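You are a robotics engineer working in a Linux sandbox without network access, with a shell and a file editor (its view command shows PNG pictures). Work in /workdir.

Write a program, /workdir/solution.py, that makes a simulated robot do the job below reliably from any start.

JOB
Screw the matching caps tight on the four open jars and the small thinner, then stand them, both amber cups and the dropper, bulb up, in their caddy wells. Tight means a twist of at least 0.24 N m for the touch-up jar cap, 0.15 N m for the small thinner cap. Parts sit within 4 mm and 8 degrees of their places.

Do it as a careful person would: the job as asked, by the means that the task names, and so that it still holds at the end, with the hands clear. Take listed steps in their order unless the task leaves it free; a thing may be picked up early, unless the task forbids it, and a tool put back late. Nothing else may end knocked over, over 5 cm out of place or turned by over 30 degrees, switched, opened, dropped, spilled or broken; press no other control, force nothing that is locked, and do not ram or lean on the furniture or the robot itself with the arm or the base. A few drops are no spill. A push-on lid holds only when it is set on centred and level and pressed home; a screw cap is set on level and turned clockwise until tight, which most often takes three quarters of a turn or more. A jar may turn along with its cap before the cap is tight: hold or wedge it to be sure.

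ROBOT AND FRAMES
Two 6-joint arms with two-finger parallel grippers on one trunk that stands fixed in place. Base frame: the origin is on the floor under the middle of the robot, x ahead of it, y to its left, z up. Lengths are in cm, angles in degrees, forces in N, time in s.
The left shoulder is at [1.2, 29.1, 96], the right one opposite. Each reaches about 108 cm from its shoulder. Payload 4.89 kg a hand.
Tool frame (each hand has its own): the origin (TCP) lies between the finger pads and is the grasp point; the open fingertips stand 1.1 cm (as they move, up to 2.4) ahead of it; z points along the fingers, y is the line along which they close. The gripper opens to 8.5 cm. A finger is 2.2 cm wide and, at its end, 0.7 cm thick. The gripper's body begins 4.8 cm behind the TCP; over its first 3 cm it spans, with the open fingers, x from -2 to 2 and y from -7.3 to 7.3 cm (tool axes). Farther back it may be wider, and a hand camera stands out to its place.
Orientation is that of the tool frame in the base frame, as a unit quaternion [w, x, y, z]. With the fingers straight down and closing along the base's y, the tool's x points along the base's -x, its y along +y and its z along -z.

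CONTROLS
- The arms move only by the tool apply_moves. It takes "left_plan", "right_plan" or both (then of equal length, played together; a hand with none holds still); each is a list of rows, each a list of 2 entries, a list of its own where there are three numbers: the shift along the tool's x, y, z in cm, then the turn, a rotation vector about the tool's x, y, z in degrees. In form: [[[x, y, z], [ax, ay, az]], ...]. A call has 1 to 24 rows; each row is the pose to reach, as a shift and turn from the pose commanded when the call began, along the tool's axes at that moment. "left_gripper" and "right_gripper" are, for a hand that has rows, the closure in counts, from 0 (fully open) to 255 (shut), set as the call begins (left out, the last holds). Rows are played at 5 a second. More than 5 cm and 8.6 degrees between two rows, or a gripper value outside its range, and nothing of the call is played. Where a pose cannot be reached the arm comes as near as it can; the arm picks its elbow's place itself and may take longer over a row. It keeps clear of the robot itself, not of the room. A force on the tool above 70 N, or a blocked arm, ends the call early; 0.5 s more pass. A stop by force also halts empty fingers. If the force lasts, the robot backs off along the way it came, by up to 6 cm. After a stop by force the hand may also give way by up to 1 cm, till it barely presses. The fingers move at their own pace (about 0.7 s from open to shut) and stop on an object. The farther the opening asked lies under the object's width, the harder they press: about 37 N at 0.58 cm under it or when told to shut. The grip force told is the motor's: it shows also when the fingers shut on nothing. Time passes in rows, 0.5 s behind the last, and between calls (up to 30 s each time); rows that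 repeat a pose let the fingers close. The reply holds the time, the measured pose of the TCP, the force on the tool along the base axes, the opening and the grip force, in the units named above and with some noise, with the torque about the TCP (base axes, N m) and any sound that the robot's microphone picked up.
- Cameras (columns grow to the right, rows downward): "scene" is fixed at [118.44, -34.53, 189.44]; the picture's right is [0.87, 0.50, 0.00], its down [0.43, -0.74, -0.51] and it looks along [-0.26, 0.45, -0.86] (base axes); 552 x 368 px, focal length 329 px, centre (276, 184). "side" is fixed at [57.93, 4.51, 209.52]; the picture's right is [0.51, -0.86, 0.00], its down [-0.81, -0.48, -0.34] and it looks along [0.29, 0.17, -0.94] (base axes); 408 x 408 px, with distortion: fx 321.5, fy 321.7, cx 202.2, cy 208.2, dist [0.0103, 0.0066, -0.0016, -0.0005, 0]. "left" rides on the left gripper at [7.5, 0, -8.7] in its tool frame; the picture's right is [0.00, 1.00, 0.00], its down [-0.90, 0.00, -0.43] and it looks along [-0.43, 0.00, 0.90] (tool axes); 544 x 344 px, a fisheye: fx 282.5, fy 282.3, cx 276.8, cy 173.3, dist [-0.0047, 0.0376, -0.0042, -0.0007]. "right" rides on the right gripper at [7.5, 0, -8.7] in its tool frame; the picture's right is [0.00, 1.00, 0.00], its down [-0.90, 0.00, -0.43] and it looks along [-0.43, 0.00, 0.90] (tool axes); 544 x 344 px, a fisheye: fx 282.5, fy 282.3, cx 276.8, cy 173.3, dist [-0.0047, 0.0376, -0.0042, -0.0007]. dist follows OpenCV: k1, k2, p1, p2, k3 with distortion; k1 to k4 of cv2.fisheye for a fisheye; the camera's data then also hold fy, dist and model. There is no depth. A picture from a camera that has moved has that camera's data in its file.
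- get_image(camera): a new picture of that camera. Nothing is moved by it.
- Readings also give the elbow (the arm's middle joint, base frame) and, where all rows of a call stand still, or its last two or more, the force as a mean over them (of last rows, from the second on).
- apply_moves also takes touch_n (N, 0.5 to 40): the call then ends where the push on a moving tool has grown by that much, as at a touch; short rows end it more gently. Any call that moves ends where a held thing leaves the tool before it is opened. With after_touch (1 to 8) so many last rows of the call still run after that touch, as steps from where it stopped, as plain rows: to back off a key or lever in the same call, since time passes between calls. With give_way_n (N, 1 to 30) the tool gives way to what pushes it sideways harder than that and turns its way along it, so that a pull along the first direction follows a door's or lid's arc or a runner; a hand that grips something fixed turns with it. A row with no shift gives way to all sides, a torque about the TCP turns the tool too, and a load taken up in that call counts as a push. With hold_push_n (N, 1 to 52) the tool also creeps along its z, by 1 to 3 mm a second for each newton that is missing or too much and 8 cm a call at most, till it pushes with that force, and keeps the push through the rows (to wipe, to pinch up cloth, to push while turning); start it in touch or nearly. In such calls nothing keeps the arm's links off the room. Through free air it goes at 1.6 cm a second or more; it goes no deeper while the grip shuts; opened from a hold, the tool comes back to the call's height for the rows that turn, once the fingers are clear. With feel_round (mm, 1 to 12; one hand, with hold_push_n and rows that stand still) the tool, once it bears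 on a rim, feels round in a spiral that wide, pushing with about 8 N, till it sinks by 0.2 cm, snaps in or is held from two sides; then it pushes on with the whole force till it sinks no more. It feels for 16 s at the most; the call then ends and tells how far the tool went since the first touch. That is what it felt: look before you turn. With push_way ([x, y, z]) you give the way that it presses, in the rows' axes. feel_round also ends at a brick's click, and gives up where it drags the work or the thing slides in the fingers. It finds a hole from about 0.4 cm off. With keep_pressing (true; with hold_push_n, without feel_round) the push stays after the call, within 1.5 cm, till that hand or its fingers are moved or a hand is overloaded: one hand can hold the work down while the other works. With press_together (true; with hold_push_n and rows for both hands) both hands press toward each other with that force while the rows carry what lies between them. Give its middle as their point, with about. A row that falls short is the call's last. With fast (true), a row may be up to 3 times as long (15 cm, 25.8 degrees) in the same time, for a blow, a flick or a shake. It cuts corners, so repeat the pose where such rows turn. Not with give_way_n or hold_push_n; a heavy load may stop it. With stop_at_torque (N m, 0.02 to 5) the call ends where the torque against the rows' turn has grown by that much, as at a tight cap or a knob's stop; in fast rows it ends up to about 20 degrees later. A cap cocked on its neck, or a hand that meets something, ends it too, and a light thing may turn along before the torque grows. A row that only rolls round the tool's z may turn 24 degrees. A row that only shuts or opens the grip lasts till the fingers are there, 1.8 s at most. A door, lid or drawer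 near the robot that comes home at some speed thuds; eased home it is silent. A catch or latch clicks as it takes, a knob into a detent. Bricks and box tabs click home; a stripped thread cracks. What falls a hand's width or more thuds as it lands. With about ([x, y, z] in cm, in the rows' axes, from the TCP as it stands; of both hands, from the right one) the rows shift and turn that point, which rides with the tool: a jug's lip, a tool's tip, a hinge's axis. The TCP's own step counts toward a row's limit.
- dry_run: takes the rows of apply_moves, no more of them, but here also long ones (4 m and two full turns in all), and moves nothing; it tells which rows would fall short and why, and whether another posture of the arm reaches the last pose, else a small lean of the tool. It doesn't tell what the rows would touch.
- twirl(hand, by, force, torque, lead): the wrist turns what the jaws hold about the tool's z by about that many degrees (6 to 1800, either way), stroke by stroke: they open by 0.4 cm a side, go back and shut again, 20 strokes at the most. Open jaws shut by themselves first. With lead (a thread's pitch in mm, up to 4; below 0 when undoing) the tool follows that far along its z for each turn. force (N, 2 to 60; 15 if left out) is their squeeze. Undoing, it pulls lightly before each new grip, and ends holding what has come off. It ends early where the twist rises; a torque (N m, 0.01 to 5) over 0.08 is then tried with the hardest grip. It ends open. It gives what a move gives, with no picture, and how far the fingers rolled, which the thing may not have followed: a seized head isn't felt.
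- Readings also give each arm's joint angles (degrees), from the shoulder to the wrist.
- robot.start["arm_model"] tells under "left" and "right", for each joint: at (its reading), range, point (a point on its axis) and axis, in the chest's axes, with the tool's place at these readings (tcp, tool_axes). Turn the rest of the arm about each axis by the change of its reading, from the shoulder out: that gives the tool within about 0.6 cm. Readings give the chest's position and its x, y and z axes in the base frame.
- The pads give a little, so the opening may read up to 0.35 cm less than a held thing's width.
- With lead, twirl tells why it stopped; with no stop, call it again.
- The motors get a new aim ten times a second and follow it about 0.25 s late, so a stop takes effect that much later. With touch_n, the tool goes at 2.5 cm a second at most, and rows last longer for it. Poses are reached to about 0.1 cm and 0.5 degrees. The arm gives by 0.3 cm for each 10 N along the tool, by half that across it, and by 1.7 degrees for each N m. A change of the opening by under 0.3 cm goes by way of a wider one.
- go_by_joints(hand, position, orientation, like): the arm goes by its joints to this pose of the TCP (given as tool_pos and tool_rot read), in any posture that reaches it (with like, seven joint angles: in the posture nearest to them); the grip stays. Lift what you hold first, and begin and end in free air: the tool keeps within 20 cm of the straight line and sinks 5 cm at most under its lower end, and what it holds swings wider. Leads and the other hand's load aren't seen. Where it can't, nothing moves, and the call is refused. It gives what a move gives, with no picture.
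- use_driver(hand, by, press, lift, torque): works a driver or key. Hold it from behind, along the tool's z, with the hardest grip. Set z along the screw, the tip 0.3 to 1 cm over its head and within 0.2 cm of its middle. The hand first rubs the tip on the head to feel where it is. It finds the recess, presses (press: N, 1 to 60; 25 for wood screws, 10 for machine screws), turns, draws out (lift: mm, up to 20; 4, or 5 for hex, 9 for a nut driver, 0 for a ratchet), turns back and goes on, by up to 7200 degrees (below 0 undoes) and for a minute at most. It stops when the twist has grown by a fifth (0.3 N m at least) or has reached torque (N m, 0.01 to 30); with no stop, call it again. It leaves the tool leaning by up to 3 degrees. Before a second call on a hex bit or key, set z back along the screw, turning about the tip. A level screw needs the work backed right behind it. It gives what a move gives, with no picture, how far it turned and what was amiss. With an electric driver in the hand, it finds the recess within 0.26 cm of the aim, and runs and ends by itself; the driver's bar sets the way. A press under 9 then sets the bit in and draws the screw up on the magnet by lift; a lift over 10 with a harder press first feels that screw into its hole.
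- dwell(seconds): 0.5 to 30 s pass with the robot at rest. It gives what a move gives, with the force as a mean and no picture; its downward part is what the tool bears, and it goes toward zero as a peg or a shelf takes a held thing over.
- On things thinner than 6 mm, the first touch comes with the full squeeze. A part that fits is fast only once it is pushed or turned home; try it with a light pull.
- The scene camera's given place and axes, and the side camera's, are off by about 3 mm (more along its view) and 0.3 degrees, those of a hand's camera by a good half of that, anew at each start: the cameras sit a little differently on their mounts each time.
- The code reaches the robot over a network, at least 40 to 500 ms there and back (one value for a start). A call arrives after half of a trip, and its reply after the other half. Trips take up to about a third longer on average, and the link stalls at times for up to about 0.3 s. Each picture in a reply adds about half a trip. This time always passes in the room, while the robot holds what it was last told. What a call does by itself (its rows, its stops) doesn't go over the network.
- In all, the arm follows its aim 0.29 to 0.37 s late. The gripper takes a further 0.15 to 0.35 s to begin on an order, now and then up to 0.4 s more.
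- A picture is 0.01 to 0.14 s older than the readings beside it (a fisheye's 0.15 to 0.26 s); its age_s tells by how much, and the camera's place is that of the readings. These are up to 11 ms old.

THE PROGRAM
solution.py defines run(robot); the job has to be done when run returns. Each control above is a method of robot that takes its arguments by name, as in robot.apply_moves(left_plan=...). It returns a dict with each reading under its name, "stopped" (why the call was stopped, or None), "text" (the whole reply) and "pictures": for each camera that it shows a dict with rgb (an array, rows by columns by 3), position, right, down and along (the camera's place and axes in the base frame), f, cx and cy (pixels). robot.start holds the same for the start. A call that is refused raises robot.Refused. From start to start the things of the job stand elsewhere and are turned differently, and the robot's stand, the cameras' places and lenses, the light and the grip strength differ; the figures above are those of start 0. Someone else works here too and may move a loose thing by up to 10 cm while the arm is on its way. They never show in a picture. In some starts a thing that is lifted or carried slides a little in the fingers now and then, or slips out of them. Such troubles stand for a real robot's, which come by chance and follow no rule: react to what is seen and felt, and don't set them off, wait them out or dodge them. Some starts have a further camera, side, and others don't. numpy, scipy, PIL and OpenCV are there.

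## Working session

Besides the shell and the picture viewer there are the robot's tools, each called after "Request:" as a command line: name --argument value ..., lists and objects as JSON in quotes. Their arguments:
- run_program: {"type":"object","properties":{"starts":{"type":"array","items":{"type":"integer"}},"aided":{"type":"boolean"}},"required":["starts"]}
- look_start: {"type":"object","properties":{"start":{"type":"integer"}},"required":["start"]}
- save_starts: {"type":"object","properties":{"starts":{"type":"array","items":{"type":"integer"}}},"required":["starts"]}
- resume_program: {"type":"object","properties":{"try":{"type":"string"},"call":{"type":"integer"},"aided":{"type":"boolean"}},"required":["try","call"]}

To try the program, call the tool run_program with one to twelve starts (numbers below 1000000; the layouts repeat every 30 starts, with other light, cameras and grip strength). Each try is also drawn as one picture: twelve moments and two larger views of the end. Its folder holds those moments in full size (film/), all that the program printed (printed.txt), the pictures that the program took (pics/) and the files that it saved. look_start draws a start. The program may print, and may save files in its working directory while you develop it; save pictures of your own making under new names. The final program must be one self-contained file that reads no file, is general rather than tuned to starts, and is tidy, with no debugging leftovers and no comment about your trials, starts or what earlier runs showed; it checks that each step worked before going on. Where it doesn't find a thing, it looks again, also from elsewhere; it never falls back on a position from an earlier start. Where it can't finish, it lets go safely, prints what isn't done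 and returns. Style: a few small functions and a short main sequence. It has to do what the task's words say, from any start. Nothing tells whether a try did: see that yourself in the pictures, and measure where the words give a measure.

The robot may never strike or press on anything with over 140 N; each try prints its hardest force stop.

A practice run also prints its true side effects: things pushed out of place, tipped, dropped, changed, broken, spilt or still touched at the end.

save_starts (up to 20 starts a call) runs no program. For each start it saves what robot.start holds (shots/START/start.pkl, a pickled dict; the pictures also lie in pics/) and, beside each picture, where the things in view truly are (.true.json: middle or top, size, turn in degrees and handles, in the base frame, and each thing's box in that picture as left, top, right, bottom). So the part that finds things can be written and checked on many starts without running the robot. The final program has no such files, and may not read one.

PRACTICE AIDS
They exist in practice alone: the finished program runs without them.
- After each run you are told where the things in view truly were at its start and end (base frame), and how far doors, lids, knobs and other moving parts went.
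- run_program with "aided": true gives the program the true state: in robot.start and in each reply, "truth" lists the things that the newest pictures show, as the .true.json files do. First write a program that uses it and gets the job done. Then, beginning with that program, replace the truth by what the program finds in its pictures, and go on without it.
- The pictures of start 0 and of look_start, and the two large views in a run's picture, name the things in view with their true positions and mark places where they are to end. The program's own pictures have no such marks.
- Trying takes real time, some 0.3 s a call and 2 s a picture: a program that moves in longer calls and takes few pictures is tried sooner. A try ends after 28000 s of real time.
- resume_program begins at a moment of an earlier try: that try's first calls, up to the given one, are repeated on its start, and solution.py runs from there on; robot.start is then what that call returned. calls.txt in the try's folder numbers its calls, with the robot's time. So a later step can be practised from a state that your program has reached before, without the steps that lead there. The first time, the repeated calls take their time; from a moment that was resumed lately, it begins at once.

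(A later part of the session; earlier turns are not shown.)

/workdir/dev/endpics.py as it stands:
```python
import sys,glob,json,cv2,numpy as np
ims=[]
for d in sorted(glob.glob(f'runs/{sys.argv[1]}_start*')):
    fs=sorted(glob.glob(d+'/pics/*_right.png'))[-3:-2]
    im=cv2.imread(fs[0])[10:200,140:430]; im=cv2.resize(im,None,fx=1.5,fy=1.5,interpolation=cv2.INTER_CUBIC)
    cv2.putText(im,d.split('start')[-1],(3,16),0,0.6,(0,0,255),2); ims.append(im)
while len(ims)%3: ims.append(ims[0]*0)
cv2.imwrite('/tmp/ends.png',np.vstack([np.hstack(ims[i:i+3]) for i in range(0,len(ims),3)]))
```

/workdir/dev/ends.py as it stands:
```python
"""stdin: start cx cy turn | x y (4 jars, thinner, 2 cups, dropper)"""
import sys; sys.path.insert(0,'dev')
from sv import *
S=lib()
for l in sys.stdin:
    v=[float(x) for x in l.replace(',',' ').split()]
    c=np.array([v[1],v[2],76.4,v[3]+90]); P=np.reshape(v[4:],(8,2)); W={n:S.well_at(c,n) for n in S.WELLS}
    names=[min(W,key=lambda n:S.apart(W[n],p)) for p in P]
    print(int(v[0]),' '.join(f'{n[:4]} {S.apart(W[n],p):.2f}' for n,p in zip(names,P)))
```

Request:
run_program --starts '[230,231,232,233,234,235,236,237,238,239]'

```text
start 230: the program ran to its end; ended at 931 s after 539 calls; force stops 0; side effects: none; picture: runs/033_start230/film.png
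truly, at the start (base frame, cm): paint caddy middle [85.9, 10.0, 75.2], turned -104.0 degrees; touch-up jar middle [81.7, 36.4, 76.4], turned 83.0 degrees; touch-up jar middle [75.7, 36.0, 76.4], turned -68.0 degrees; touch-up jar middle [72.8, 30.0, 76.4], turned -176.0 degrees; touch-up jar middle [94.5, 32.4, 76.4], turned -27.0 degrees; small thinner bottle middle [92.7, 25.7, 78.8], turned 22.0 degrees; amber measuring cup middle [89.7, -6.1, 75.9], turned -92.0 degrees; amber measuring cup middle [86.0, -20.5, 75.9], turned -146.0 degrees; paint dropper middle [73.5, 8.2, 74.5], turned -5.0 degrees; touch-up jar cap middle [81.5, -8.7, 74.8], turned 49.0 degrees; touch-up jar cap middle [78.8, -16.6, 74.8], turned 18.0 degrees; touch-up jar cap middle [89.8, -13.7, 74.8], turned -177.0 degrees; touch-up jar cap middle [72.9, -19.9, 74.8], turned 73.0 degrees; small thinner cap middle [72.0, -7.2, 74.8], turned -144.0 degrees
truly, at the end (base frame, cm): paint caddy middle [85.9, 10.0, 75.2], turned -104.0 degrees; touch-up jar middle [85.3, 17.5, 77.0], turned 99.0 degrees; touch-up jar middle [84.0, 12.9, 77.0], turned -3.0 degrees; touch-up jar middle [83.0, 8.2, 77.0], turned -102.0 degrees; touch-up jar middle [81.8, 3.5, 77.0], turned 95.0 degrees; small thinner bottle middle [90.4, 16.1, 79.4], turned -47.0 degrees; amber measuring cup middle [87.7, 5.2, 76.5], turned -146.0 degrees; amber measuring cup middle [89.0, 10.3, 76.5], turned 172.0 degrees; paint dropper middle [86.6, 1.1, 79.9], turned 2.0 degrees; touch-up jar cap middle [85.3, 17.5, 78.9], turned 171.0 degrees; touch-up jar cap middle [84.0, 12.9, 79.0], turned -159.0 degrees; touch-up jar cap middle [83.0, 8.2, 78.9], turned -40.0 degrees; touch-up jar cap middle [81.8, 3.5, 79.0],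 turned -55.0 degrees; small thinner cap middle [90.4, 16.1, 83.7], turned -125.0 degrees
truly, parts that move: kitchen scale tare button slides from 0 (shut) to 2 (open) mm: -0 at the start, -0 to -0 on the way, -0 at the end

start 231: the program ran to its end; ended at 1014 s after 530 calls; force stops 0; side effects: none; picture: runs/033_start231/film.png
truly, at the start (base frame, cm): paint caddy middle [89.1, 10.2, 75.2], turned -87.0 degrees; touch-up jar middle [89.6, 41.5, 76.4], turned 75.0 degrees; touch-up jar middle [84.3, 29.1, 76.4], turned -14.0 degrees; touch-up jar middle [77.7, 18.8, 76.4], turned -109.0 degrees; touch-up jar middle [94.1, 25.8, 76.4], turned -177.0 degrees; small thinner bottle middle [76.2, 31.4, 78.8], turned -90.0 degrees; amber measuring cup middle [102.4, 1.1, 75.9], turned -91.0 degrees; amber measuring cup middle [78.2, -20.9, 75.9], turned 124.0 degrees; paint dropper middle [78.5, 8.2, 74.5], turned -5.0 degrees; touch-up jar cap middle [94.1, -9.4, 74.8], turned -107.0 degrees; touch-up jar cap middle [88.5, -17.2, 74.8], turned 1.0 degrees; touch-up jar cap middle [79.5, -14.4, 74.8], turned 87.0 degrees; touch-up jar cap middle [77.5, -8.2, 74.8], turned -1.0 degrees; small thinner cap middle [78.8, -0.9, 74.8], turned 52.0 degrees
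truly, at the end (base frame, cm): paint caddy middle [89.1, 10.2, 75.2], turned -87.0 degrees; touch-up jar middle [86.4, 17.2, 77.0], turned 150.0 degrees; touch-up jar middle [86.6, 12.5, 77.0], turned 72.0 degrees; touch-up jar middle [86.7, 7.7, 77.0], turned -10.0 degrees; touch-up jar middle [87.0, 2.9, 77.0], turned -35.0 degrees; small thinner bottle middle [91.7, 17.4, 79.4], turned 42.0 degrees; amber measuring cup middle [91.9, 11.4, 76.5], turned -54.0 degrees; amber measuring cup middle [92.1, 6.1, 76.5], turned 113.0 degrees; paint dropper middle [92.3, 1.9, 79.9], turned 42.0 degrees; touch-up jar cap middle [86.4, 17.2, 78.9], turned 74.0 degrees; touch-up jar cap middle [86.6, 12.5, 79.0], turned -162.0 degrees; touch-up jar cap middle [86.7, 7.7, 78.9], turned -132.0 degrees; touch-up jar cap middle [87.0, 2.9, 79.0], turned -116.0 degrees; small thinner cap middle [91.7, 17.4, 83.7], turned -40.0 degrees
truly, parts that move: kitchen scale tare button slides from 0 (shut) to 2 (open) mm: -0 at the start, -0 to -0 on the way, -0 at the end

start 232: the program ran to its end; ended at 1059 s after 546 calls; force stops 0; side effects: none; picture: runs/033_start232/film.png
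truly, at the start (base frame, cm): paint caddy middle [88.7, 17.1, 75.2], turned -85.0 degrees; touch-up jar middle [86.0, 34.7, 76.4], turned -134.0 degrees; touch-up jar middle [78.4, 30.4, 76.4], turned -174.0 degrees; touch-up jar middle [92.6, 43.5, 76.4], turned -72.0 degrees; touch-up jar middle [81.0, 43.8, 76.4], turned -45.0 degrees; small thinner bottle middle [97.3, 35.8, 78.8], turned -139.0 degrees; amber measuring cup middle [101.5, 6.5, 75.9], turned -75.0 degrees; amber measuring cup middle [92.4, -12.0, 75.9], turned -84.0 degrees; paint dropper middle [78.5, 13.2, 74.5], turned -5.0 degrees; touch-up jar cap middle [76.8, -7.9, 74.8], turned -95.0 degrees; touch-up jar cap middle [84.3, -11.6, 74.8], turned -60.0 degrees; touch-up jar cap middle [76.2, 0.3, 74.8], turned 41.0 degrees; touch-up jar cap middle [77.4, -16.7, 74.8], turned 18.0 degrees; small thinner cap middle [86.1, -1.0, 74.8], turned -123.0 degrees
truly, at the end (base frame, cm): paint caddy middle [88.8, 17.1, 75.2], turned -85.0 degrees; touch-up jar middle [85.6, 23.9, 77.0], turned -53.0 degrees; touch-up jar middle [86.1, 19.4, 77.0], turned -86.0 degrees; touch-up jar middle [86.6, 14.5, 77.0], turned 59.0 degrees; touch-up jar middle [87.0, 9.8, 77.0], turned 87.0 degrees; small thinner bottle middle [90.9, 24.1, 79.4], turned -4.0 degrees; amber measuring cup middle [91.9, 13.2, 76.5], turned -116.0 degrees; amber measuring cup middle [91.5, 18.6, 76.5], turned -125.0 degrees; paint dropper middle [92.4, 8.9, 79.9], turned 10.0 degrees; touch-up jar cap middle [85.6, 23.9, 78.9], turned 92.0 degrees; touch-up jar cap middle [86.1, 19.4, 79.0], turned 92.0 degrees; touch-up jar cap middle [86.6, 14.5, 78.9], turned -89.0 degrees; touch-up jar cap middle [87.0, 9.8, 79.0],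 turned -118.0 degrees; small thinner cap middle [90.9, 24.1, 83.7], turned 119.0 degrees
truly, parts that move: kitchen scale tare button slides from 0 (shut) to 2 (open) mm: -0 at the start, -0 to -0 on the way, -0 at the end
Setback: the fingers did not close on the red cap.

start 233: the program ran to its end; ended at 1008 s after 495 calls; force stops 0; side effects: none; picture: runs/033_start233/film.png
truly, at the start (base frame, cm): paint caddy middle [83.7, 6.5, 75.2], turned -96.0 degrees; touch-up jar middle [91.0, 27.8, 76.4], turned 72.0 degrees; touch-up jar middle [82.0, 21.2, 76.4], turned 86.0 degrees; touch-up jar middle [75.0, 30.8, 76.4], turned -104.0 degrees; touch-up jar middle [83.6, 29.4, 76.4], turned 33.0 degrees; small thinner bottle middle [85.3, 38.5, 78.8], turned 12.0 degrees; amber measuring cup middle [94.5, 1.7, 75.9], turned -87.0 degrees; amber measuring cup middle [89.0, -16.8, 75.9], turned 172.0 degrees; paint dropper middle [73.5, 8.2, 74.5], turned -5.0 degrees; touch-up jar cap middle [78.1, -9.5, 74.8], turned 165.0 degrees; touch-up jar cap middle [72.6, -11.8, 74.8], turned 84.0 degrees; touch-up jar cap middle [86.9, -24.8, 74.8], turned -33.0 degrees; touch-up jar cap middle [72.2, -21.3, 74.8], turned 30.0 degrees; small thinner cap middle [72.0, -3.2, 74.8], turned -86.0 degrees
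truly, at the end (base frame, cm): paint caddy middle [83.7, 6.5, 75.2], turned -96.0 degrees; touch-up jar middle [82.2, 14.0, 77.0], turned 151.0 degrees; touch-up jar middle [81.5, 9.2, 77.0], turned 174.0 degrees; touch-up jar middle [81.2, 4.4, 77.0], turned -18.0 degrees; touch-up jar middle [80.5, -0.4, 77.0], turned 139.0 degrees; small thinner bottle middle [87.2, 13.2, 79.4], turned 139.0 degrees; amber measuring cup middle [86.7, 7.4, 76.5], turned 35.0 degrees; amber measuring cup middle [85.9, 2.1, 76.5], turned -176.0 degrees; paint dropper middle [85.5, -2.2, 79.9], turned 1.0 degrees; touch-up jar cap middle [82.2, 14.0, 78.9], turned -35.0 degrees; touch-up jar cap middle [81.5, 9.2, 79.0], turned -115.0 degrees; touch-up jar cap middle [81.2, 4.4, 78.9], turned -106.0 degrees; touch-up jar cap middle [80.5, -0.4, 79.0], turned -124.0 degrees; small thinner cap middle [87.2, 13.2, 83.7], turned 138.0 degrees
truly, parts that move: kitchen scale tare button slides from 0 (shut) to 2 (open) mm: -0 at the start, -0 to -0 on the way, -0 at the end

start 234: the program ran to its end; ended at 1064 s after 578 calls; force stops 0; side effects: none; picture: runs/033_start234/film.png
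truly, at the start (base frame, cm): paint caddy middle [80.3, 2.8, 75.2], turned -88.0 degrees; touch-up jar middle [69.5, 23.5, 76.4], turned 180.0 degrees; touch-up jar middle [68.3, 35.9, 76.4], turned -79.0 degrees; touch-up jar middle [78.9, 20.5, 76.4], turned -43.0 degrees; touch-up jar middle [81.7, 30.8, 76.4], turned -155.0 degrees; small thinner bottle middle [92.6, -3.2, 78.8], turned 180.0 degrees; amber measuring cup middle [82.0, -14.0, 75.9], turned -98.0 degrees; amber measuring cup middle [75.2, -25.5, 75.9], turned -118.0 degrees; paint dropper middle [68.5, 3.2, 74.5], turned -5.0 degrees; touch-up jar cap middle [69.8, -11.7, 74.8], turned 28.0 degrees; touch-up jar cap middle [69.3, 16.7, 74.8], turned -61.0 degrees; touch-up jar cap middle [84.9, -26.6, 74.8], turned -47.0 degrees; touch-up jar cap middle [75.4, -18.6, 74.8], turned 103.0 degrees; small thinner cap middle [67.7, -18.8, 74.8], turned 156.0 degrees
truly, at the end (base frame, cm): paint caddy middle [80.3, 2.7, 75.2], turned -88.0 degrees; touch-up jar middle [77.8, 9.8, 77.0], turned -99.0 degrees; touch-up jar middle [77.8, 4.9, 77.0], turned 9.0 degrees; touch-up jar middle [78.0, 0.1, 77.0], turned 62.0 degrees; touch-up jar middle [78.0, -4.5, 77.0], turned -8.0 degrees; small thinner bottle middle [82.9, 9.8, 79.4], turned -28.0 degrees; amber measuring cup middle [83.1, 4.1, 76.5], turned -133.0 degrees; amber measuring cup middle [83.3, -1.3, 76.5], turned -102.0 degrees; paint dropper middle [83.4, -5.6, 79.9], turned 38.0 degrees; touch-up jar cap middle [77.8, 9.8, 78.9], turned -155.0 degrees; touch-up jar cap middle [77.8, 4.9, 79.0], turned 173.0 degrees; touch-up jar cap middle [78.0, 0.1, 78.9], turned -90.0 degrees; touch-up jar cap middle [78.0, -4.5, 79.0], turned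 85.0 degrees; small thinner cap middle [82.9, 9.8, 83.7], turned 32.0 degrees
truly, parts that move: kitchen scale tare button slides from 0 (shut) to 2 (open) mm: -0 at the start, -0 to -0 on the way, -0 at the end
Setback: the fingers did not close on the blue cap.

start 235: the program ran to its end; ended at 1062 s after 567 calls; force stops 0; side effects: none; picture: runs/033_start235/film.png
truly, at the start (base frame, cm): paint caddy middle [78.2, 6.8, 75.2], turned -94.0 degrees; touch-up jar middle [79.6, 36.9, 76.4], turned 177.0 degrees; touch-up jar middle [67.4, 40.1, 76.4], turned -158.0 degrees; touch-up jar middle [70.9, 24.9, 76.4], turned -47.0 degrees; touch-up jar middle [93.3, 31.8, 76.4], turned 13.0 degrees; small thinner bottle middle [78.5, 29.9, 78.8], turned 82.0 degrees; amber measuring cup middle [84.7, -9.9, 75.9], turned -80.0 degrees; amber measuring cup middle [79.5, -16.8, 75.9], turned -1.0 degrees; paint dropper middle [68.5, 8.2, 74.5], turned -5.0 degrees; touch-up jar cap middle [82.3, -23.4, 74.8], turned 6.0 degrees; touch-up jar cap middle [76.5, -10.0, 74.8], turned 56.0 degrees; touch-up jar cap middle [66.5, -17.3, 74.8], turned 147.0 degrees; touch-up jar cap middle [72.7, -21.7, 74.8], turned 107.0 degrees; small thinner cap middle [85.5, 23.0, 74.8], turned -105.0 degrees; left model wing middle [93.2, -12.0, 74.7], turned -90.0 degrees; art brush middle [94.0, 17.0, 74.5], turned -82.0 degrees
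truly, at the end (base frame, cm): paint caddy middle [78.2, 6.8, 75.2], turned -94.0 degrees; touch-up jar middle [76.4, 14.0, 77.0], turned -110.0 degrees; touch-up jar middle [76.0, 9.2, 77.0], turned -86.0 degrees; touch-up jar middle [75.7, 4.5, 77.0], turned 44.0 degrees; touch-up jar middle [75.5, -0.3, 77.0], turned 145.0 degrees; small thinner bottle middle [81.6, 13.5, 79.4], turned 9.0 degrees; amber measuring cup middle [81.2, 7.7, 76.5], turned -47.0 degrees; amber measuring cup middle [80.6, 2.5, 76.5], turned 13.0 degrees; paint dropper middle [80.2, -1.7, 79.9], turned 1.0 degrees; touch-up jar cap middle [76.4, 14.0, 78.9], turned -116.0 degrees; touch-up jar cap middle [76.0, 9.2, 79.0], turned -118.0 degrees; touch-up jar cap middle [75.7, 4.5, 78.9], turned -46.0 degrees; touch-up jar cap middle [75.5, -0.3, 79.0], turned -38.0 degrees; small thinner cap middle [81.6, 13.5, 83.7], turned 157.0 degrees
truly, parts that move: kitchen scale tare button slides from 0 (shut) to 2 (open) mm: -0 at the start, -0 to -0 on the way, -0 at the end
Setback: the fingers did not close on the thinner cap.

start 236: the program ran to its end; ended at 866 s after 470 calls; force stops 0; side effects: none; picture: runs/033_start236/film.png
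truly, at the start (base frame, cm): paint caddy middle [83.8, 18.0, 75.2], turned -90.0 degrees; touch-up jar middle [78.4, 32.4, 76.4], turned 128.0 degrees; touch-up jar middle [89.2, 36.6, 76.4], turned -128.0 degrees; touch-up jar middle [78.3, 49.9, 76.4], turned -37.0 degrees; touch-up jar middle [95.9, 11.5, 76.4], turned 33.0 degrees; small thinner bottle middle [84.6, 43.3, 78.8], turned 158.0 degrees; amber measuring cup middle [89.7, -1.4, 75.9], turned -90.0 degrees; amber measuring cup middle [89.1, -10.2, 75.9], turned -6.0 degrees; paint dropper middle [73.5, 18.2, 74.5], turned -5.0 degrees; touch-up jar cap middle [81.2, -5.2, 74.8], turned 104.0 degrees; touch-up jar cap middle [79.7, 3.2, 74.8], turned -106.0 degrees; touch-up jar cap middle [73.9, 0.5, 74.8], turned -66.0 degrees; touch-up jar cap middle [75.2, -6.8, 74.8], turned 54.0 degrees; small thinner cap middle [74.0, 6.7, 74.8], turned 152.0 degrees
truly, at the end (base frame, cm): paint caddy middle [83.8, 18.0, 75.2], turned -90.0 degrees; touch-up jar middle [81.4, 25.1, 77.0], turned 168.0 degrees; touch-up jar middle [81.4, 20.3, 77.0], turned -42.0 degrees; touch-up jar middle [81.3, 15.5, 77.0], turned -3.0 degrees; touch-up jar middle [81.3, 10.7, 77.0], turned -174.0 degrees; small thinner bottle middle [86.6, 25.0, 79.4], turned 64.0 degrees; amber measuring cup middle [86.6, 19.2, 76.5], turned -138.0 degrees; amber measuring cup middle [86.6, 13.9, 76.5], turned -22.0 degrees; paint dropper middle [86.5, 9.3, 79.9], turned 9.0 degrees; touch-up jar cap middle [81.4, 25.1, 78.9], turned -135.0 degrees; touch-up jar cap middle [81.4, 20.3, 79.0], turned 133.0 degrees; touch-up jar cap middle [81.3, 15.5, 78.9], turned 17.0 degrees; touch-up jar cap middle [81.3, 10.7, 79.0], turned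 -59.0 degrees; small thinner cap middle [86.6, 25.0, 83.7], turned 167.0 degrees
truly, parts that move: kitchen scale tare button slides from 0 (shut) to 2 (open) mm: -0 at the start, -0 to -0 on the way, -0 at the end

start 237: the program ran to its end; ended at 965 s after 529 calls; force stops 0; side effects: none; picture: runs/033_start237/film.png
truly, at the start (base frame, cm): paint caddy middle [88.8, 3.0, 75.2], turned -90.0 degrees; touch-up jar middle [79.9, 23.9, 76.4], turned 75.0 degrees; touch-up jar middle [95.5, 33.6, 76.4], turned 98.0 degrees; touch-up jar middle [86.0, 20.9, 76.4], turned -93.0 degrees; touch-up jar middle [86.1, 27.4, 76.4], turned 7.0 degrees; small thinner bottle middle [94.2, 26.6, 78.8], turned -19.0 degrees; amber measuring cup middle [91.3, -12.4, 75.9], turned 91.0 degrees; amber measuring cup middle [94.1, -20.9, 75.9], turned 110.0 degrees; paint dropper middle [78.5, 3.2, 74.5], turned -5.0 degrees; touch-up jar cap middle [78.3, -15.9, 74.8], turned -130.0 degrees; touch-up jar cap middle [78.5, 17.3, 74.8], turned 21.0 degrees; touch-up jar cap middle [78.4, -8.7, 74.8], turned 133.0 degrees; touch-up jar cap middle [84.7, -23.7, 74.8], turned 160.0 degrees; small thinner cap middle [89.4, -29.9, 74.8], turned 54.0 degrees
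truly, at the end (base frame, cm): paint caddy middle [88.8, 3.0, 75.2], turned -90.0 degrees; touch-up jar middle [86.5, 10.2, 77.0], turned 157.0 degrees; touch-up jar middle [86.4, 5.4, 77.0], turned 175.0 degrees; touch-up jar middle [86.4, 0.5, 77.0], turned -2.0 degrees; touch-up jar middle [86.5, -4.3, 77.0], turned -158.0 degrees; small thinner bottle middle [91.6, 10.0, 79.4], turned -102.0 degrees; amber measuring cup middle [91.6, 4.2, 76.5], turned 39.0 degrees; amber measuring cup middle [91.7, -1.1, 76.5], turned 122.0 degrees; paint dropper middle [91.7, -5.5, 79.9], turned 37.0 degrees; touch-up jar cap middle [86.5, 10.2, 78.9], turned 46.0 degrees; touch-up jar cap middle [86.4, 5.4, 79.0], turned 134.0 degrees; touch-up jar cap middle [86.4, 0.5, 78.9], turned -58.0 degrees; touch-up jar cap middle [86.5, -4.3, 79.0], turned 112.0 degrees; small thinner cap middle [91.6, 10.0, 83.7], turned 60.0 degrees
truly, parts that move: kitchen scale tare button slides from 0 (shut) to 2 (open) mm: -0 at the start, -0 to -0 on the way, -0 at the end

start 238: the program ran to its end; ended at 871 s after 503 calls; force stops 0; side effects: none; picture: runs/033_start238/film.png
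truly, at the start (base frame, cm): paint caddy middle [63.8, 3.0, 75.2], turned -90.0 degrees; touch-up jar middle [56.6, 17.5, 76.4], turned -68.0 degrees; touch-up jar middle [63.1, 27.1, 76.4], turned -3.0 degrees; touch-up jar middle [81.6, 27.0, 76.4], turned -86.0 degrees; touch-up jar middle [71.8, 17.5, 76.4], turned -12.0 degrees; small thinner bottle middle [58.3, 37.2, 78.8], turned 125.0 degrees; amber measuring cup middle [57.4, -11.9, 75.9], turned 173.0 degrees; amber measuring cup middle [65.8, -18.8, 75.9], turned -8.0 degrees; paint dropper middle [53.5, 3.2, 74.5], turned -5.0 degrees; touch-up jar cap middle [57.6, -24.7, 74.8], turned 42.0 degrees; touch-up jar cap middle [50.9, -24.4, 74.8], turned 41.0 degrees; touch-up jar cap middle [58.3, -18.4, 74.8], turned -24.0 degrees; touch-up jar cap middle [73.5, 1.0, 74.8], turned 6.0 degrees; small thinner cap middle [75.6, -4.8, 74.8], turned -18.0 degrees; paint stirrer middle [76.4, 40.4, 74.2], turned -92.0 degrees; paint stirrer middle [80.1, 41.4, 74.2], turned -86.0 degrees
truly, at the end (base frame, cm): paint caddy middle [63.8, 3.0, 75.2], turned -90.0 degrees; touch-up jar middle [61.5, 10.2, 77.0], turned 106.0 degrees; touch-up jar middle [61.4, 5.3, 77.0], turned 87.0 degrees; touch-up jar middle [61.6, 0.5, 77.0], turned 10.0 degrees; touch-up jar middle [61.4, -4.1, 77.0], turned 139.0 degrees; small thinner bottle middle [66.8, 10.0, 79.4], turned -117.0 degrees; amber measuring cup middle [66.7, 4.2, 76.5], turned 158.0 degrees; amber measuring cup middle [66.7, -1.3, 76.5], turned 2.0 degrees; paint dropper middle [66.7, -5.5, 79.9], turned 43.0 degrees; touch-up jar cap middle [61.5, 10.2, 78.9], turned -89.0 degrees; touch-up jar cap middle [61.4, 5.3, 79.0], turned -129.0 degrees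; touch-up jar cap middle [61.6, 0.5, 78.9], turned -164.0 degrees; touch-up jar cap middle [61.4, -4.1, 79.0], turned -115.0 degrees; small thinner cap middle [66.8, 10.0, 83.7], turned -148.0 degrees; paint stirrer middle [76.4, 40.4, 74.2], turned -92.0 degrees; paint stirrer middle [80.1, 41.4, 74.2], turned -86.0 degrees
truly, parts that move: kitchen scale tare button slides from 0 (shut) to 2 (open) mm: -0 at the start, -0 to -0 on the way, -0 at the end
Setback: the fingers did not close on the thinner cap.

start 239: the program ran to its end; ended at 987 s after 517 calls; force stops 0; side effects: none; picture: runs/033_start239/film.png
truly, at the start (base frame, cm): paint caddy middle [83.8, 3.0, 75.2], turned -90.0 degrees; touch-up jar middle [74.6, 25.3, 76.4], turned 89.0 degrees; touch-up jar middle [83.3, 33.5, 76.4], turned 106.0 degrees; touch-up jar middle [73.4, 17.2, 76.4], turned -174.0 degrees; touch-up jar middle [82.0, 23.8, 76.4], turned -59.0 degrees; small thinner bottle middle [94.4, 27.4, 78.8], turned -174.0 degrees; amber measuring cup middle [93.6, -4.2, 75.9], turned -2.0 degrees; amber measuring cup middle [73.9, -23.6, 75.9], turned -89.0 degrees; paint dropper middle [73.5, 3.2, 74.5], turned -5.0 degrees; touch-up jar cap middle [88.9, -13.7, 74.8], turned -84.0 degrees; touch-up jar cap middle [72.7, -10.7, 74.8], turned 14.0 degrees; touch-up jar cap middle [87.9, -21.1, 74.8], turned -17.0 degrees; touch-up jar cap middle [81.3, -18.1, 74.8], turned -104.0 degrees; small thinner cap middle [93.2, 2.8, 74.8], turned -135.0 degrees
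truly, at the end (base frame, cm): paint caddy middle [83.8, 3.0, 75.2], turned -90.0 degrees; touch-up jar middle [81.5, 10.2, 77.0], turned 168.0 degrees; touch-up jar middle [81.4, 5.3, 77.0], turned -162.0 degrees; touch-up jar middle [81.3, 0.7, 77.0], turned -111.0 degrees; touch-up jar middle [81.4, -4.4, 77.0], turned 80.0 degrees; small thinner bottle middle [86.6, 10.0, 79.4], turned -44.0 degrees; amber measuring cup middle [86.6, 4.3, 76.5], turned 49.0 degrees; amber measuring cup middle [86.7, -1.1, 76.5], turned -75.0 degrees; paint dropper middle [86.6, -5.4, 79.9], turned 38.0 degrees; touch-up jar cap middle [81.5, 10.2, 78.9], turned 66.0 degrees; touch-up jar cap middle [81.4, 5.3, 79.0], turned -144.0 degrees; touch-up jar cap middle [81.3, 0.7, 78.9], turned 124.0 degrees; touch-up jar cap middle [81.3, -4.4, 79.0], turned 110.0 degrees; small thinner cap middle [86.6, 10.0, 83.7], turned 109.0 degrees
truly, parts that move: kitchen scale tare button slides from 0 (shut) to 2 (open) mm: -0 at the start, -0 to -0 on the way, -0 at the end
```

```bash
cd /workdir; python3 dev/ends.py <<'E'
230 85.9 10.0 -104 85.3 17.5 84.0 12.9 83.0 8.2 81.8 3.5 90.4 16.1 87.7 5.2 89.0 10.3 86.6 1.1
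231 89.1 10.2 -87 86.4 17.2 86.6 12.5 86.7 7.7 87.0 2.9 91.7 17.4 91.9 11.4 92.1 6.1 92.3 1.9
232 88.8 17.1 -85 85.6 23.9 86.1 19.4 86.6 14.5 87.0 9.8 90.9 24.1 91.9 13.2 91.5 18.6 92.4 8.9
233 83.7 6.5 -96 82.2 14.0 81.5 9.2 81.2 4.4 80.5 -0.4 87.2 13.2 86.7 7.4 85.9 2.1 85.5 -2.2
234 80.3 2.7 -88 77.8 9.8 77.8 4.9 78.0 0.1 78.0 -4.5 82.9 9.8 83.1 4.1 83.3 -1.3 83.4 -5.6
235 78.2 6.8 -94 76.4 14.0 76.0 9.2 75.7 4.5 75.5 -0.3 81.6 13.5 81.2 7.7 80.6 2.5 80.2 -1.7
236 83.8 18.0 -90 81.4 25.1 81.4 20.3 81.3 15.5 81.3 10.7 86.6 25.0 86.6 19.2 86.6 13.9 86.5 9.3
237 88.8 3.0 -90 86.5 10.2 86.4 5.4 86.4 0.5 86.5 -4.3 91.6 10.0 91.6 4.2 91.7 -1.1 91.7 -5.5
238 63.8 3.0 -90 61.5 10.2 61.4 5.3 61.6 0.5 61.4 -4.1 66.8 10.0 66.7 4.2 66.7 -1.3 66.7 -5.5
239 83.8 3.0 -90 81.5 10.2 81.4 5.3 81.3 0.7 81.4 -4.4 86.6 10.0 86.6 4.3 86.7 -1.1 86.6 -5.4
E
echo; python3 dev/ends.py <<'E'
221 84.6 7.8 -83 81.4 14.6 81.9 9.8 82.5 5.1 83.2 0.3 86.6 15.0 88.0 4.1 87.2 9.4 88.4 -0.1
222 78.8 18.0 -90 76.5 25.2 76.5 20.5 76.5 15.5 76.4 10.8 81.8 25.0 81.7 19.1 81.6 13.9 81.9 9.4
223 88.8 13.0 -90 86.6 20.3 86.5 15.5 86.6 10.7 86.4 5.9 91.8 20.0 91.7 14.2 91.7 8.8 91.6 4.5
224 79.3 6.7 -78 75.5 13.2 76.4 8.6 77.6 3.8 78.4 -0.8 80.8 14.2 83.0 3.2 81.9 8.4 84.1 -1.1
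225 85.4 13.3 -93 83.4 20.6 83.2 15.9 82.7 11.0 82.5 6.3 88.6 20.3 88.3 14.3 88.0 9.0 88.1 4.8
227 83.8 -2.0 -90 81.3 5.3 81.3 0.5 81.5 -4.3 81.5 -9.2 86.8 4.8 86.5 -0.9 86.5 -6.1 86.7 -10.5
228 83.8 3.0 -90 81.3 10.2 81.4 5.5 81.5 0.6 81.4 -4.3 86.6 9.9 86.8 4.1 86.6 -1.3 86.7 -5.4
229 91.1 10.0 -86 88.2 17.1 88.6 12.3 88.9 7.5 89.2 2.6 93.5 17.0 94.3 5.9 93.8 11.3 94.4 1.7
E
python3 dev/endpics.py 033; md5sum solution.py runs/033_start230/solution.py; grep -c 'Not done' runs/033_start*/printed.txt; grep -nE '#.*(start [0-9]|trial|run [0-9]|debug)|print\(' solution.py; awk 'length>120' solution.py | wc -l
```

```text
230 blac 0.10 silv 0.13 red  0.06 blue 0.07 thin 0.11 firs 0.13 seco 0.22 drop 0.06
231 blac 0.14 silv 0.06 red  0.11 blue 0.07 thin 0.20 seco 0.16 firs 0.03 drop 0.03
232 blac 0.24 silv 0.13 red  0.02 blue 0.11 thin 0.23 firs 0.07 seco 0.08 drop 0.11
233 blac 0.17 silv 0.06 red  0.17 blue 0.05 thin 0.02 seco 0.11 firs 0.15 drop 0.09
234 blac 0.19 silv 0.12 red  0.12 blue 0.17 thin 0.07 seco 0.13 firs 0.14 drop 0.04
235 blac 0.22 silv 0.18 red  0.11 blue 0.24 thin 0.17 seco 0.17 firs 0.13 drop 0.21
236 blac 0.13 silv 0.11 red  0.11 blue 0.10 thin 0.02 seco 0.02 firs 0.12 drop 0.28
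237 blac 0.13 silv 0.03 red  0.09 blue 0.15 thin 0.02 seco 0.02 firs 0.17 drop 0.14
238 blac 0.13 silv 0.11 red  0.25 blue 0.13 thin 0.22 seco 0.12 firs 0.14 drop 0.14
239 blac 0.13 silv 0.11 red  0.13 blue 0.17 thin 0.02 seco 0.11 firs 0.17 drop 0.04

221 blac 0.12 silv 0.10 red  0.02 blue 0.13 thin 0.14 firs 0.20 seco 0.08 drop 0.13
222 blac 0.13 silv 0.16 red  0.16 blue 0.04 thin 0.22 seco 0.15 firs 0.12 drop 0.36
223 blac 0.24 silv 0.16 red  0.25 blue 0.13 thin 0.22 seco 0.12 firs 0.12 drop 0.07
224 blac 0.10 silv 0.05 red  0.18 blue 0.08 thin 0.25 firs 0.11 seco 0.13 drop 0.35
225 blac 0.07 silv 0.12 red  0.15 blue 0.13 thin 0.16 seco 0.07 firs 0.07 drop 0.37
227 blac 0.10 silv 0.11 red  0.17 blue 0.13 thin 0.30 seco 0.12 firs 0.14 drop 0.14
228 blac 0.08 silv 0.09 red  0.13 blue 0.08 thin 0.11 seco 0.24 firs 0.08 drop 0.12
229 blac 0.06 silv 0.11 red  0.09 blue 0.03 thin 0.22 firs 0.16 seco 0.08 drop 0.10
880fd5abcbcb0d32fb3d95613bd9594f  solution.py
880fd5abcbcb0d32fb3d95613bd9594f  runs/033_start230/solution.py
runs/033_start230/printed.txt:0
runs/033_start231/printed.txt:0
runs/033_start232/printed.txt:0
runs/033_start233/printed.txt:0
runs/033_start234/printed.txt:0
runs/033_start235/printed.txt:0
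runs/033_start236/printed.txt:0
runs/033_start237/printed.txt:0
runs/033_start238/printed.txt:0
runs/033_start239/printed.txt:0
1520:        print(f'Setback: {setback}.')
1523:            print(f'Not done: the {thing.name} is not closed tight.')
1525:            print(f'Not done: the {thing.name} does not stand upright in its well.')
1539:            print(f'Setback: {setback}.')
0
```

View /tmp/ends.png

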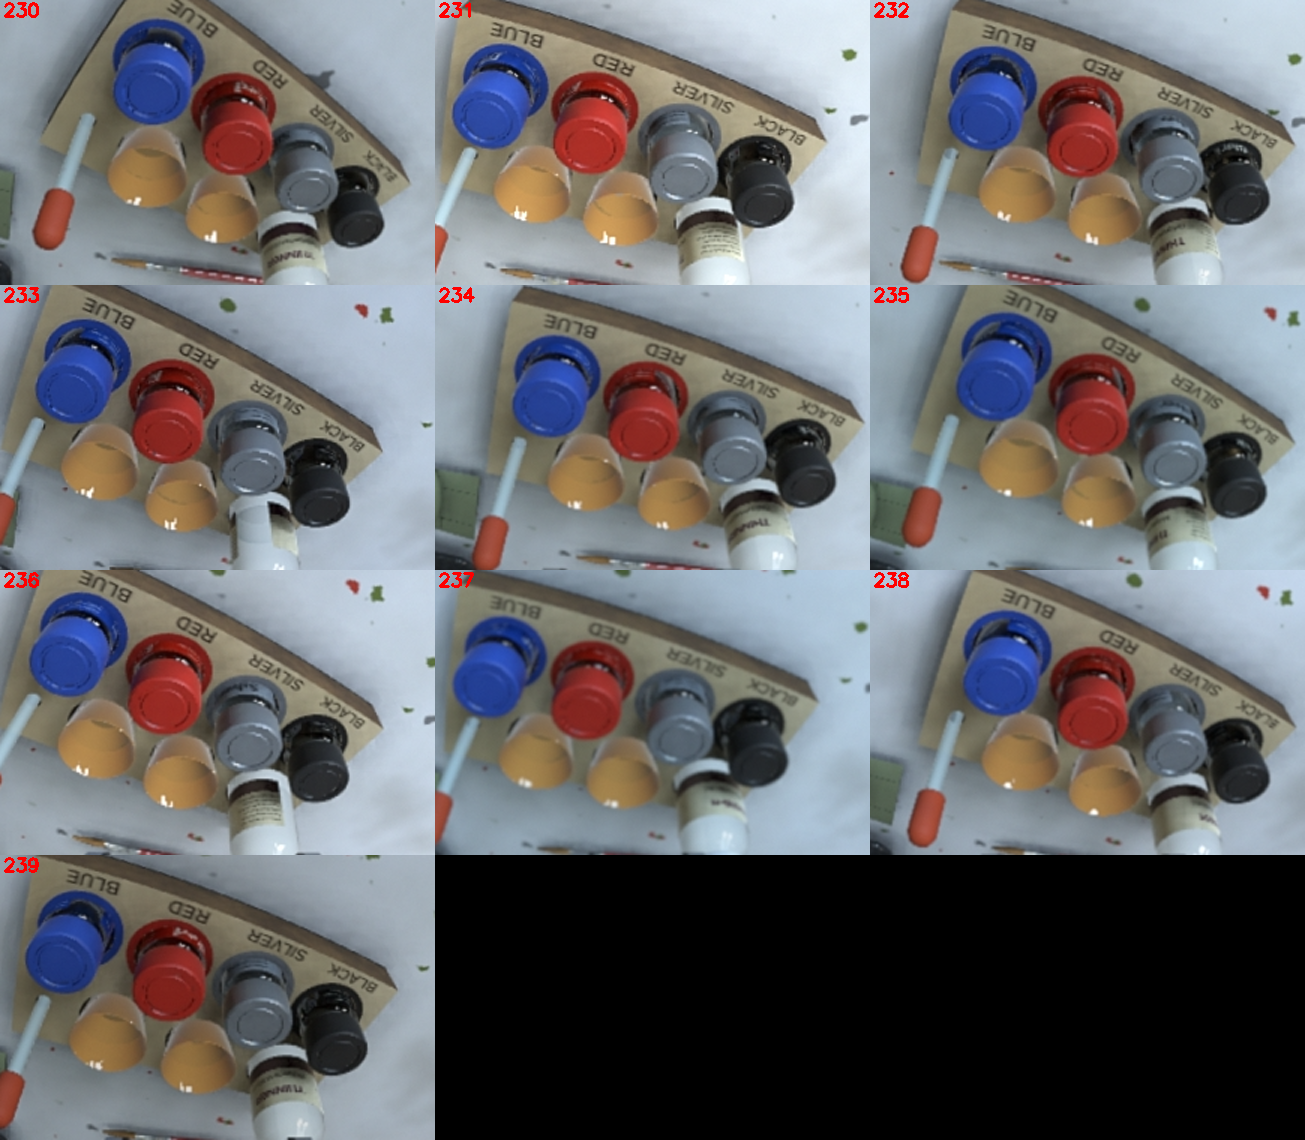

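View /workdir/runs/033_start234/film.png

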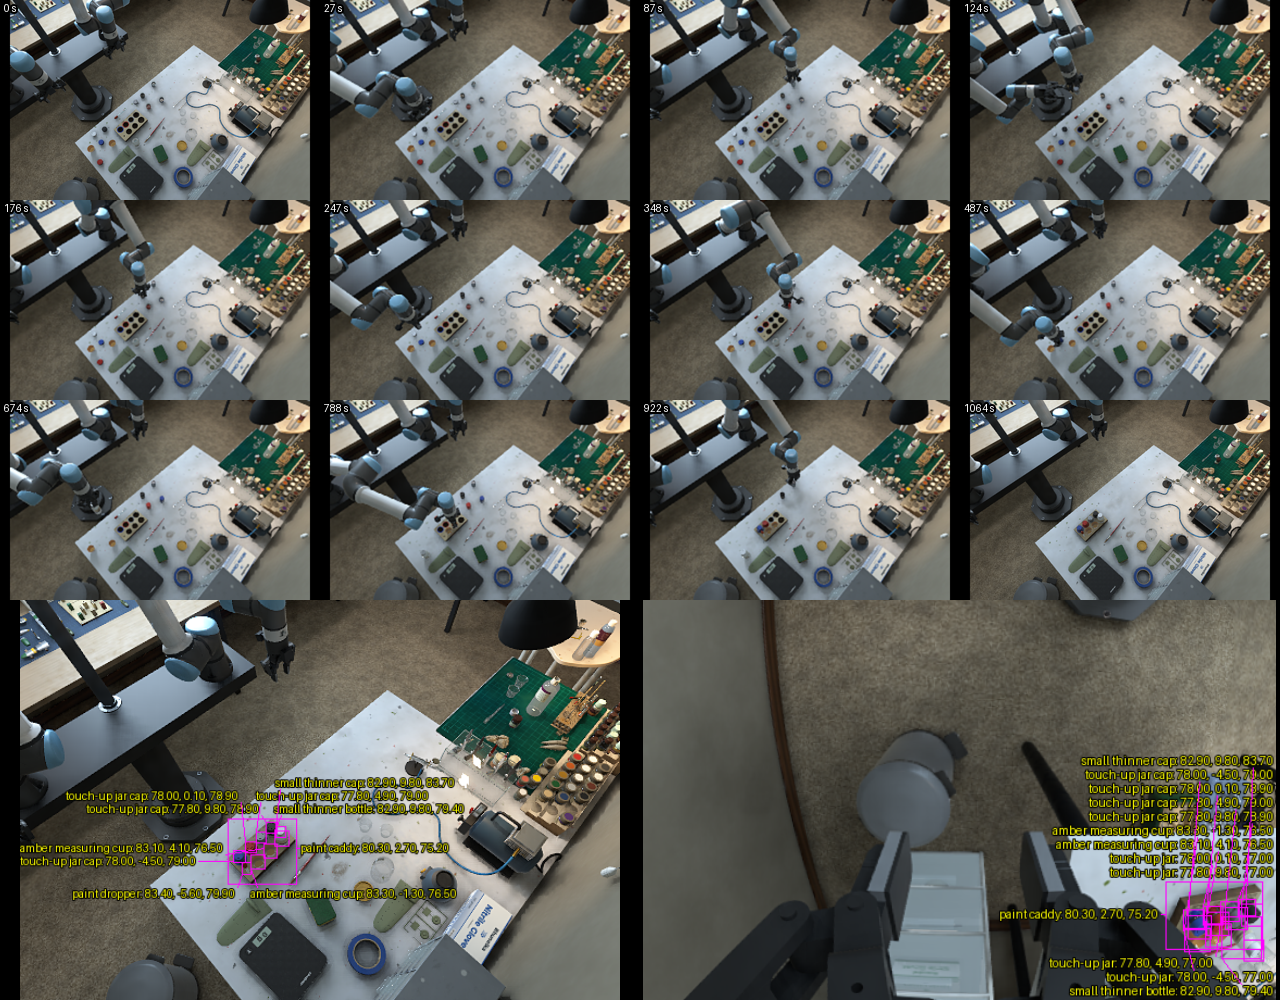

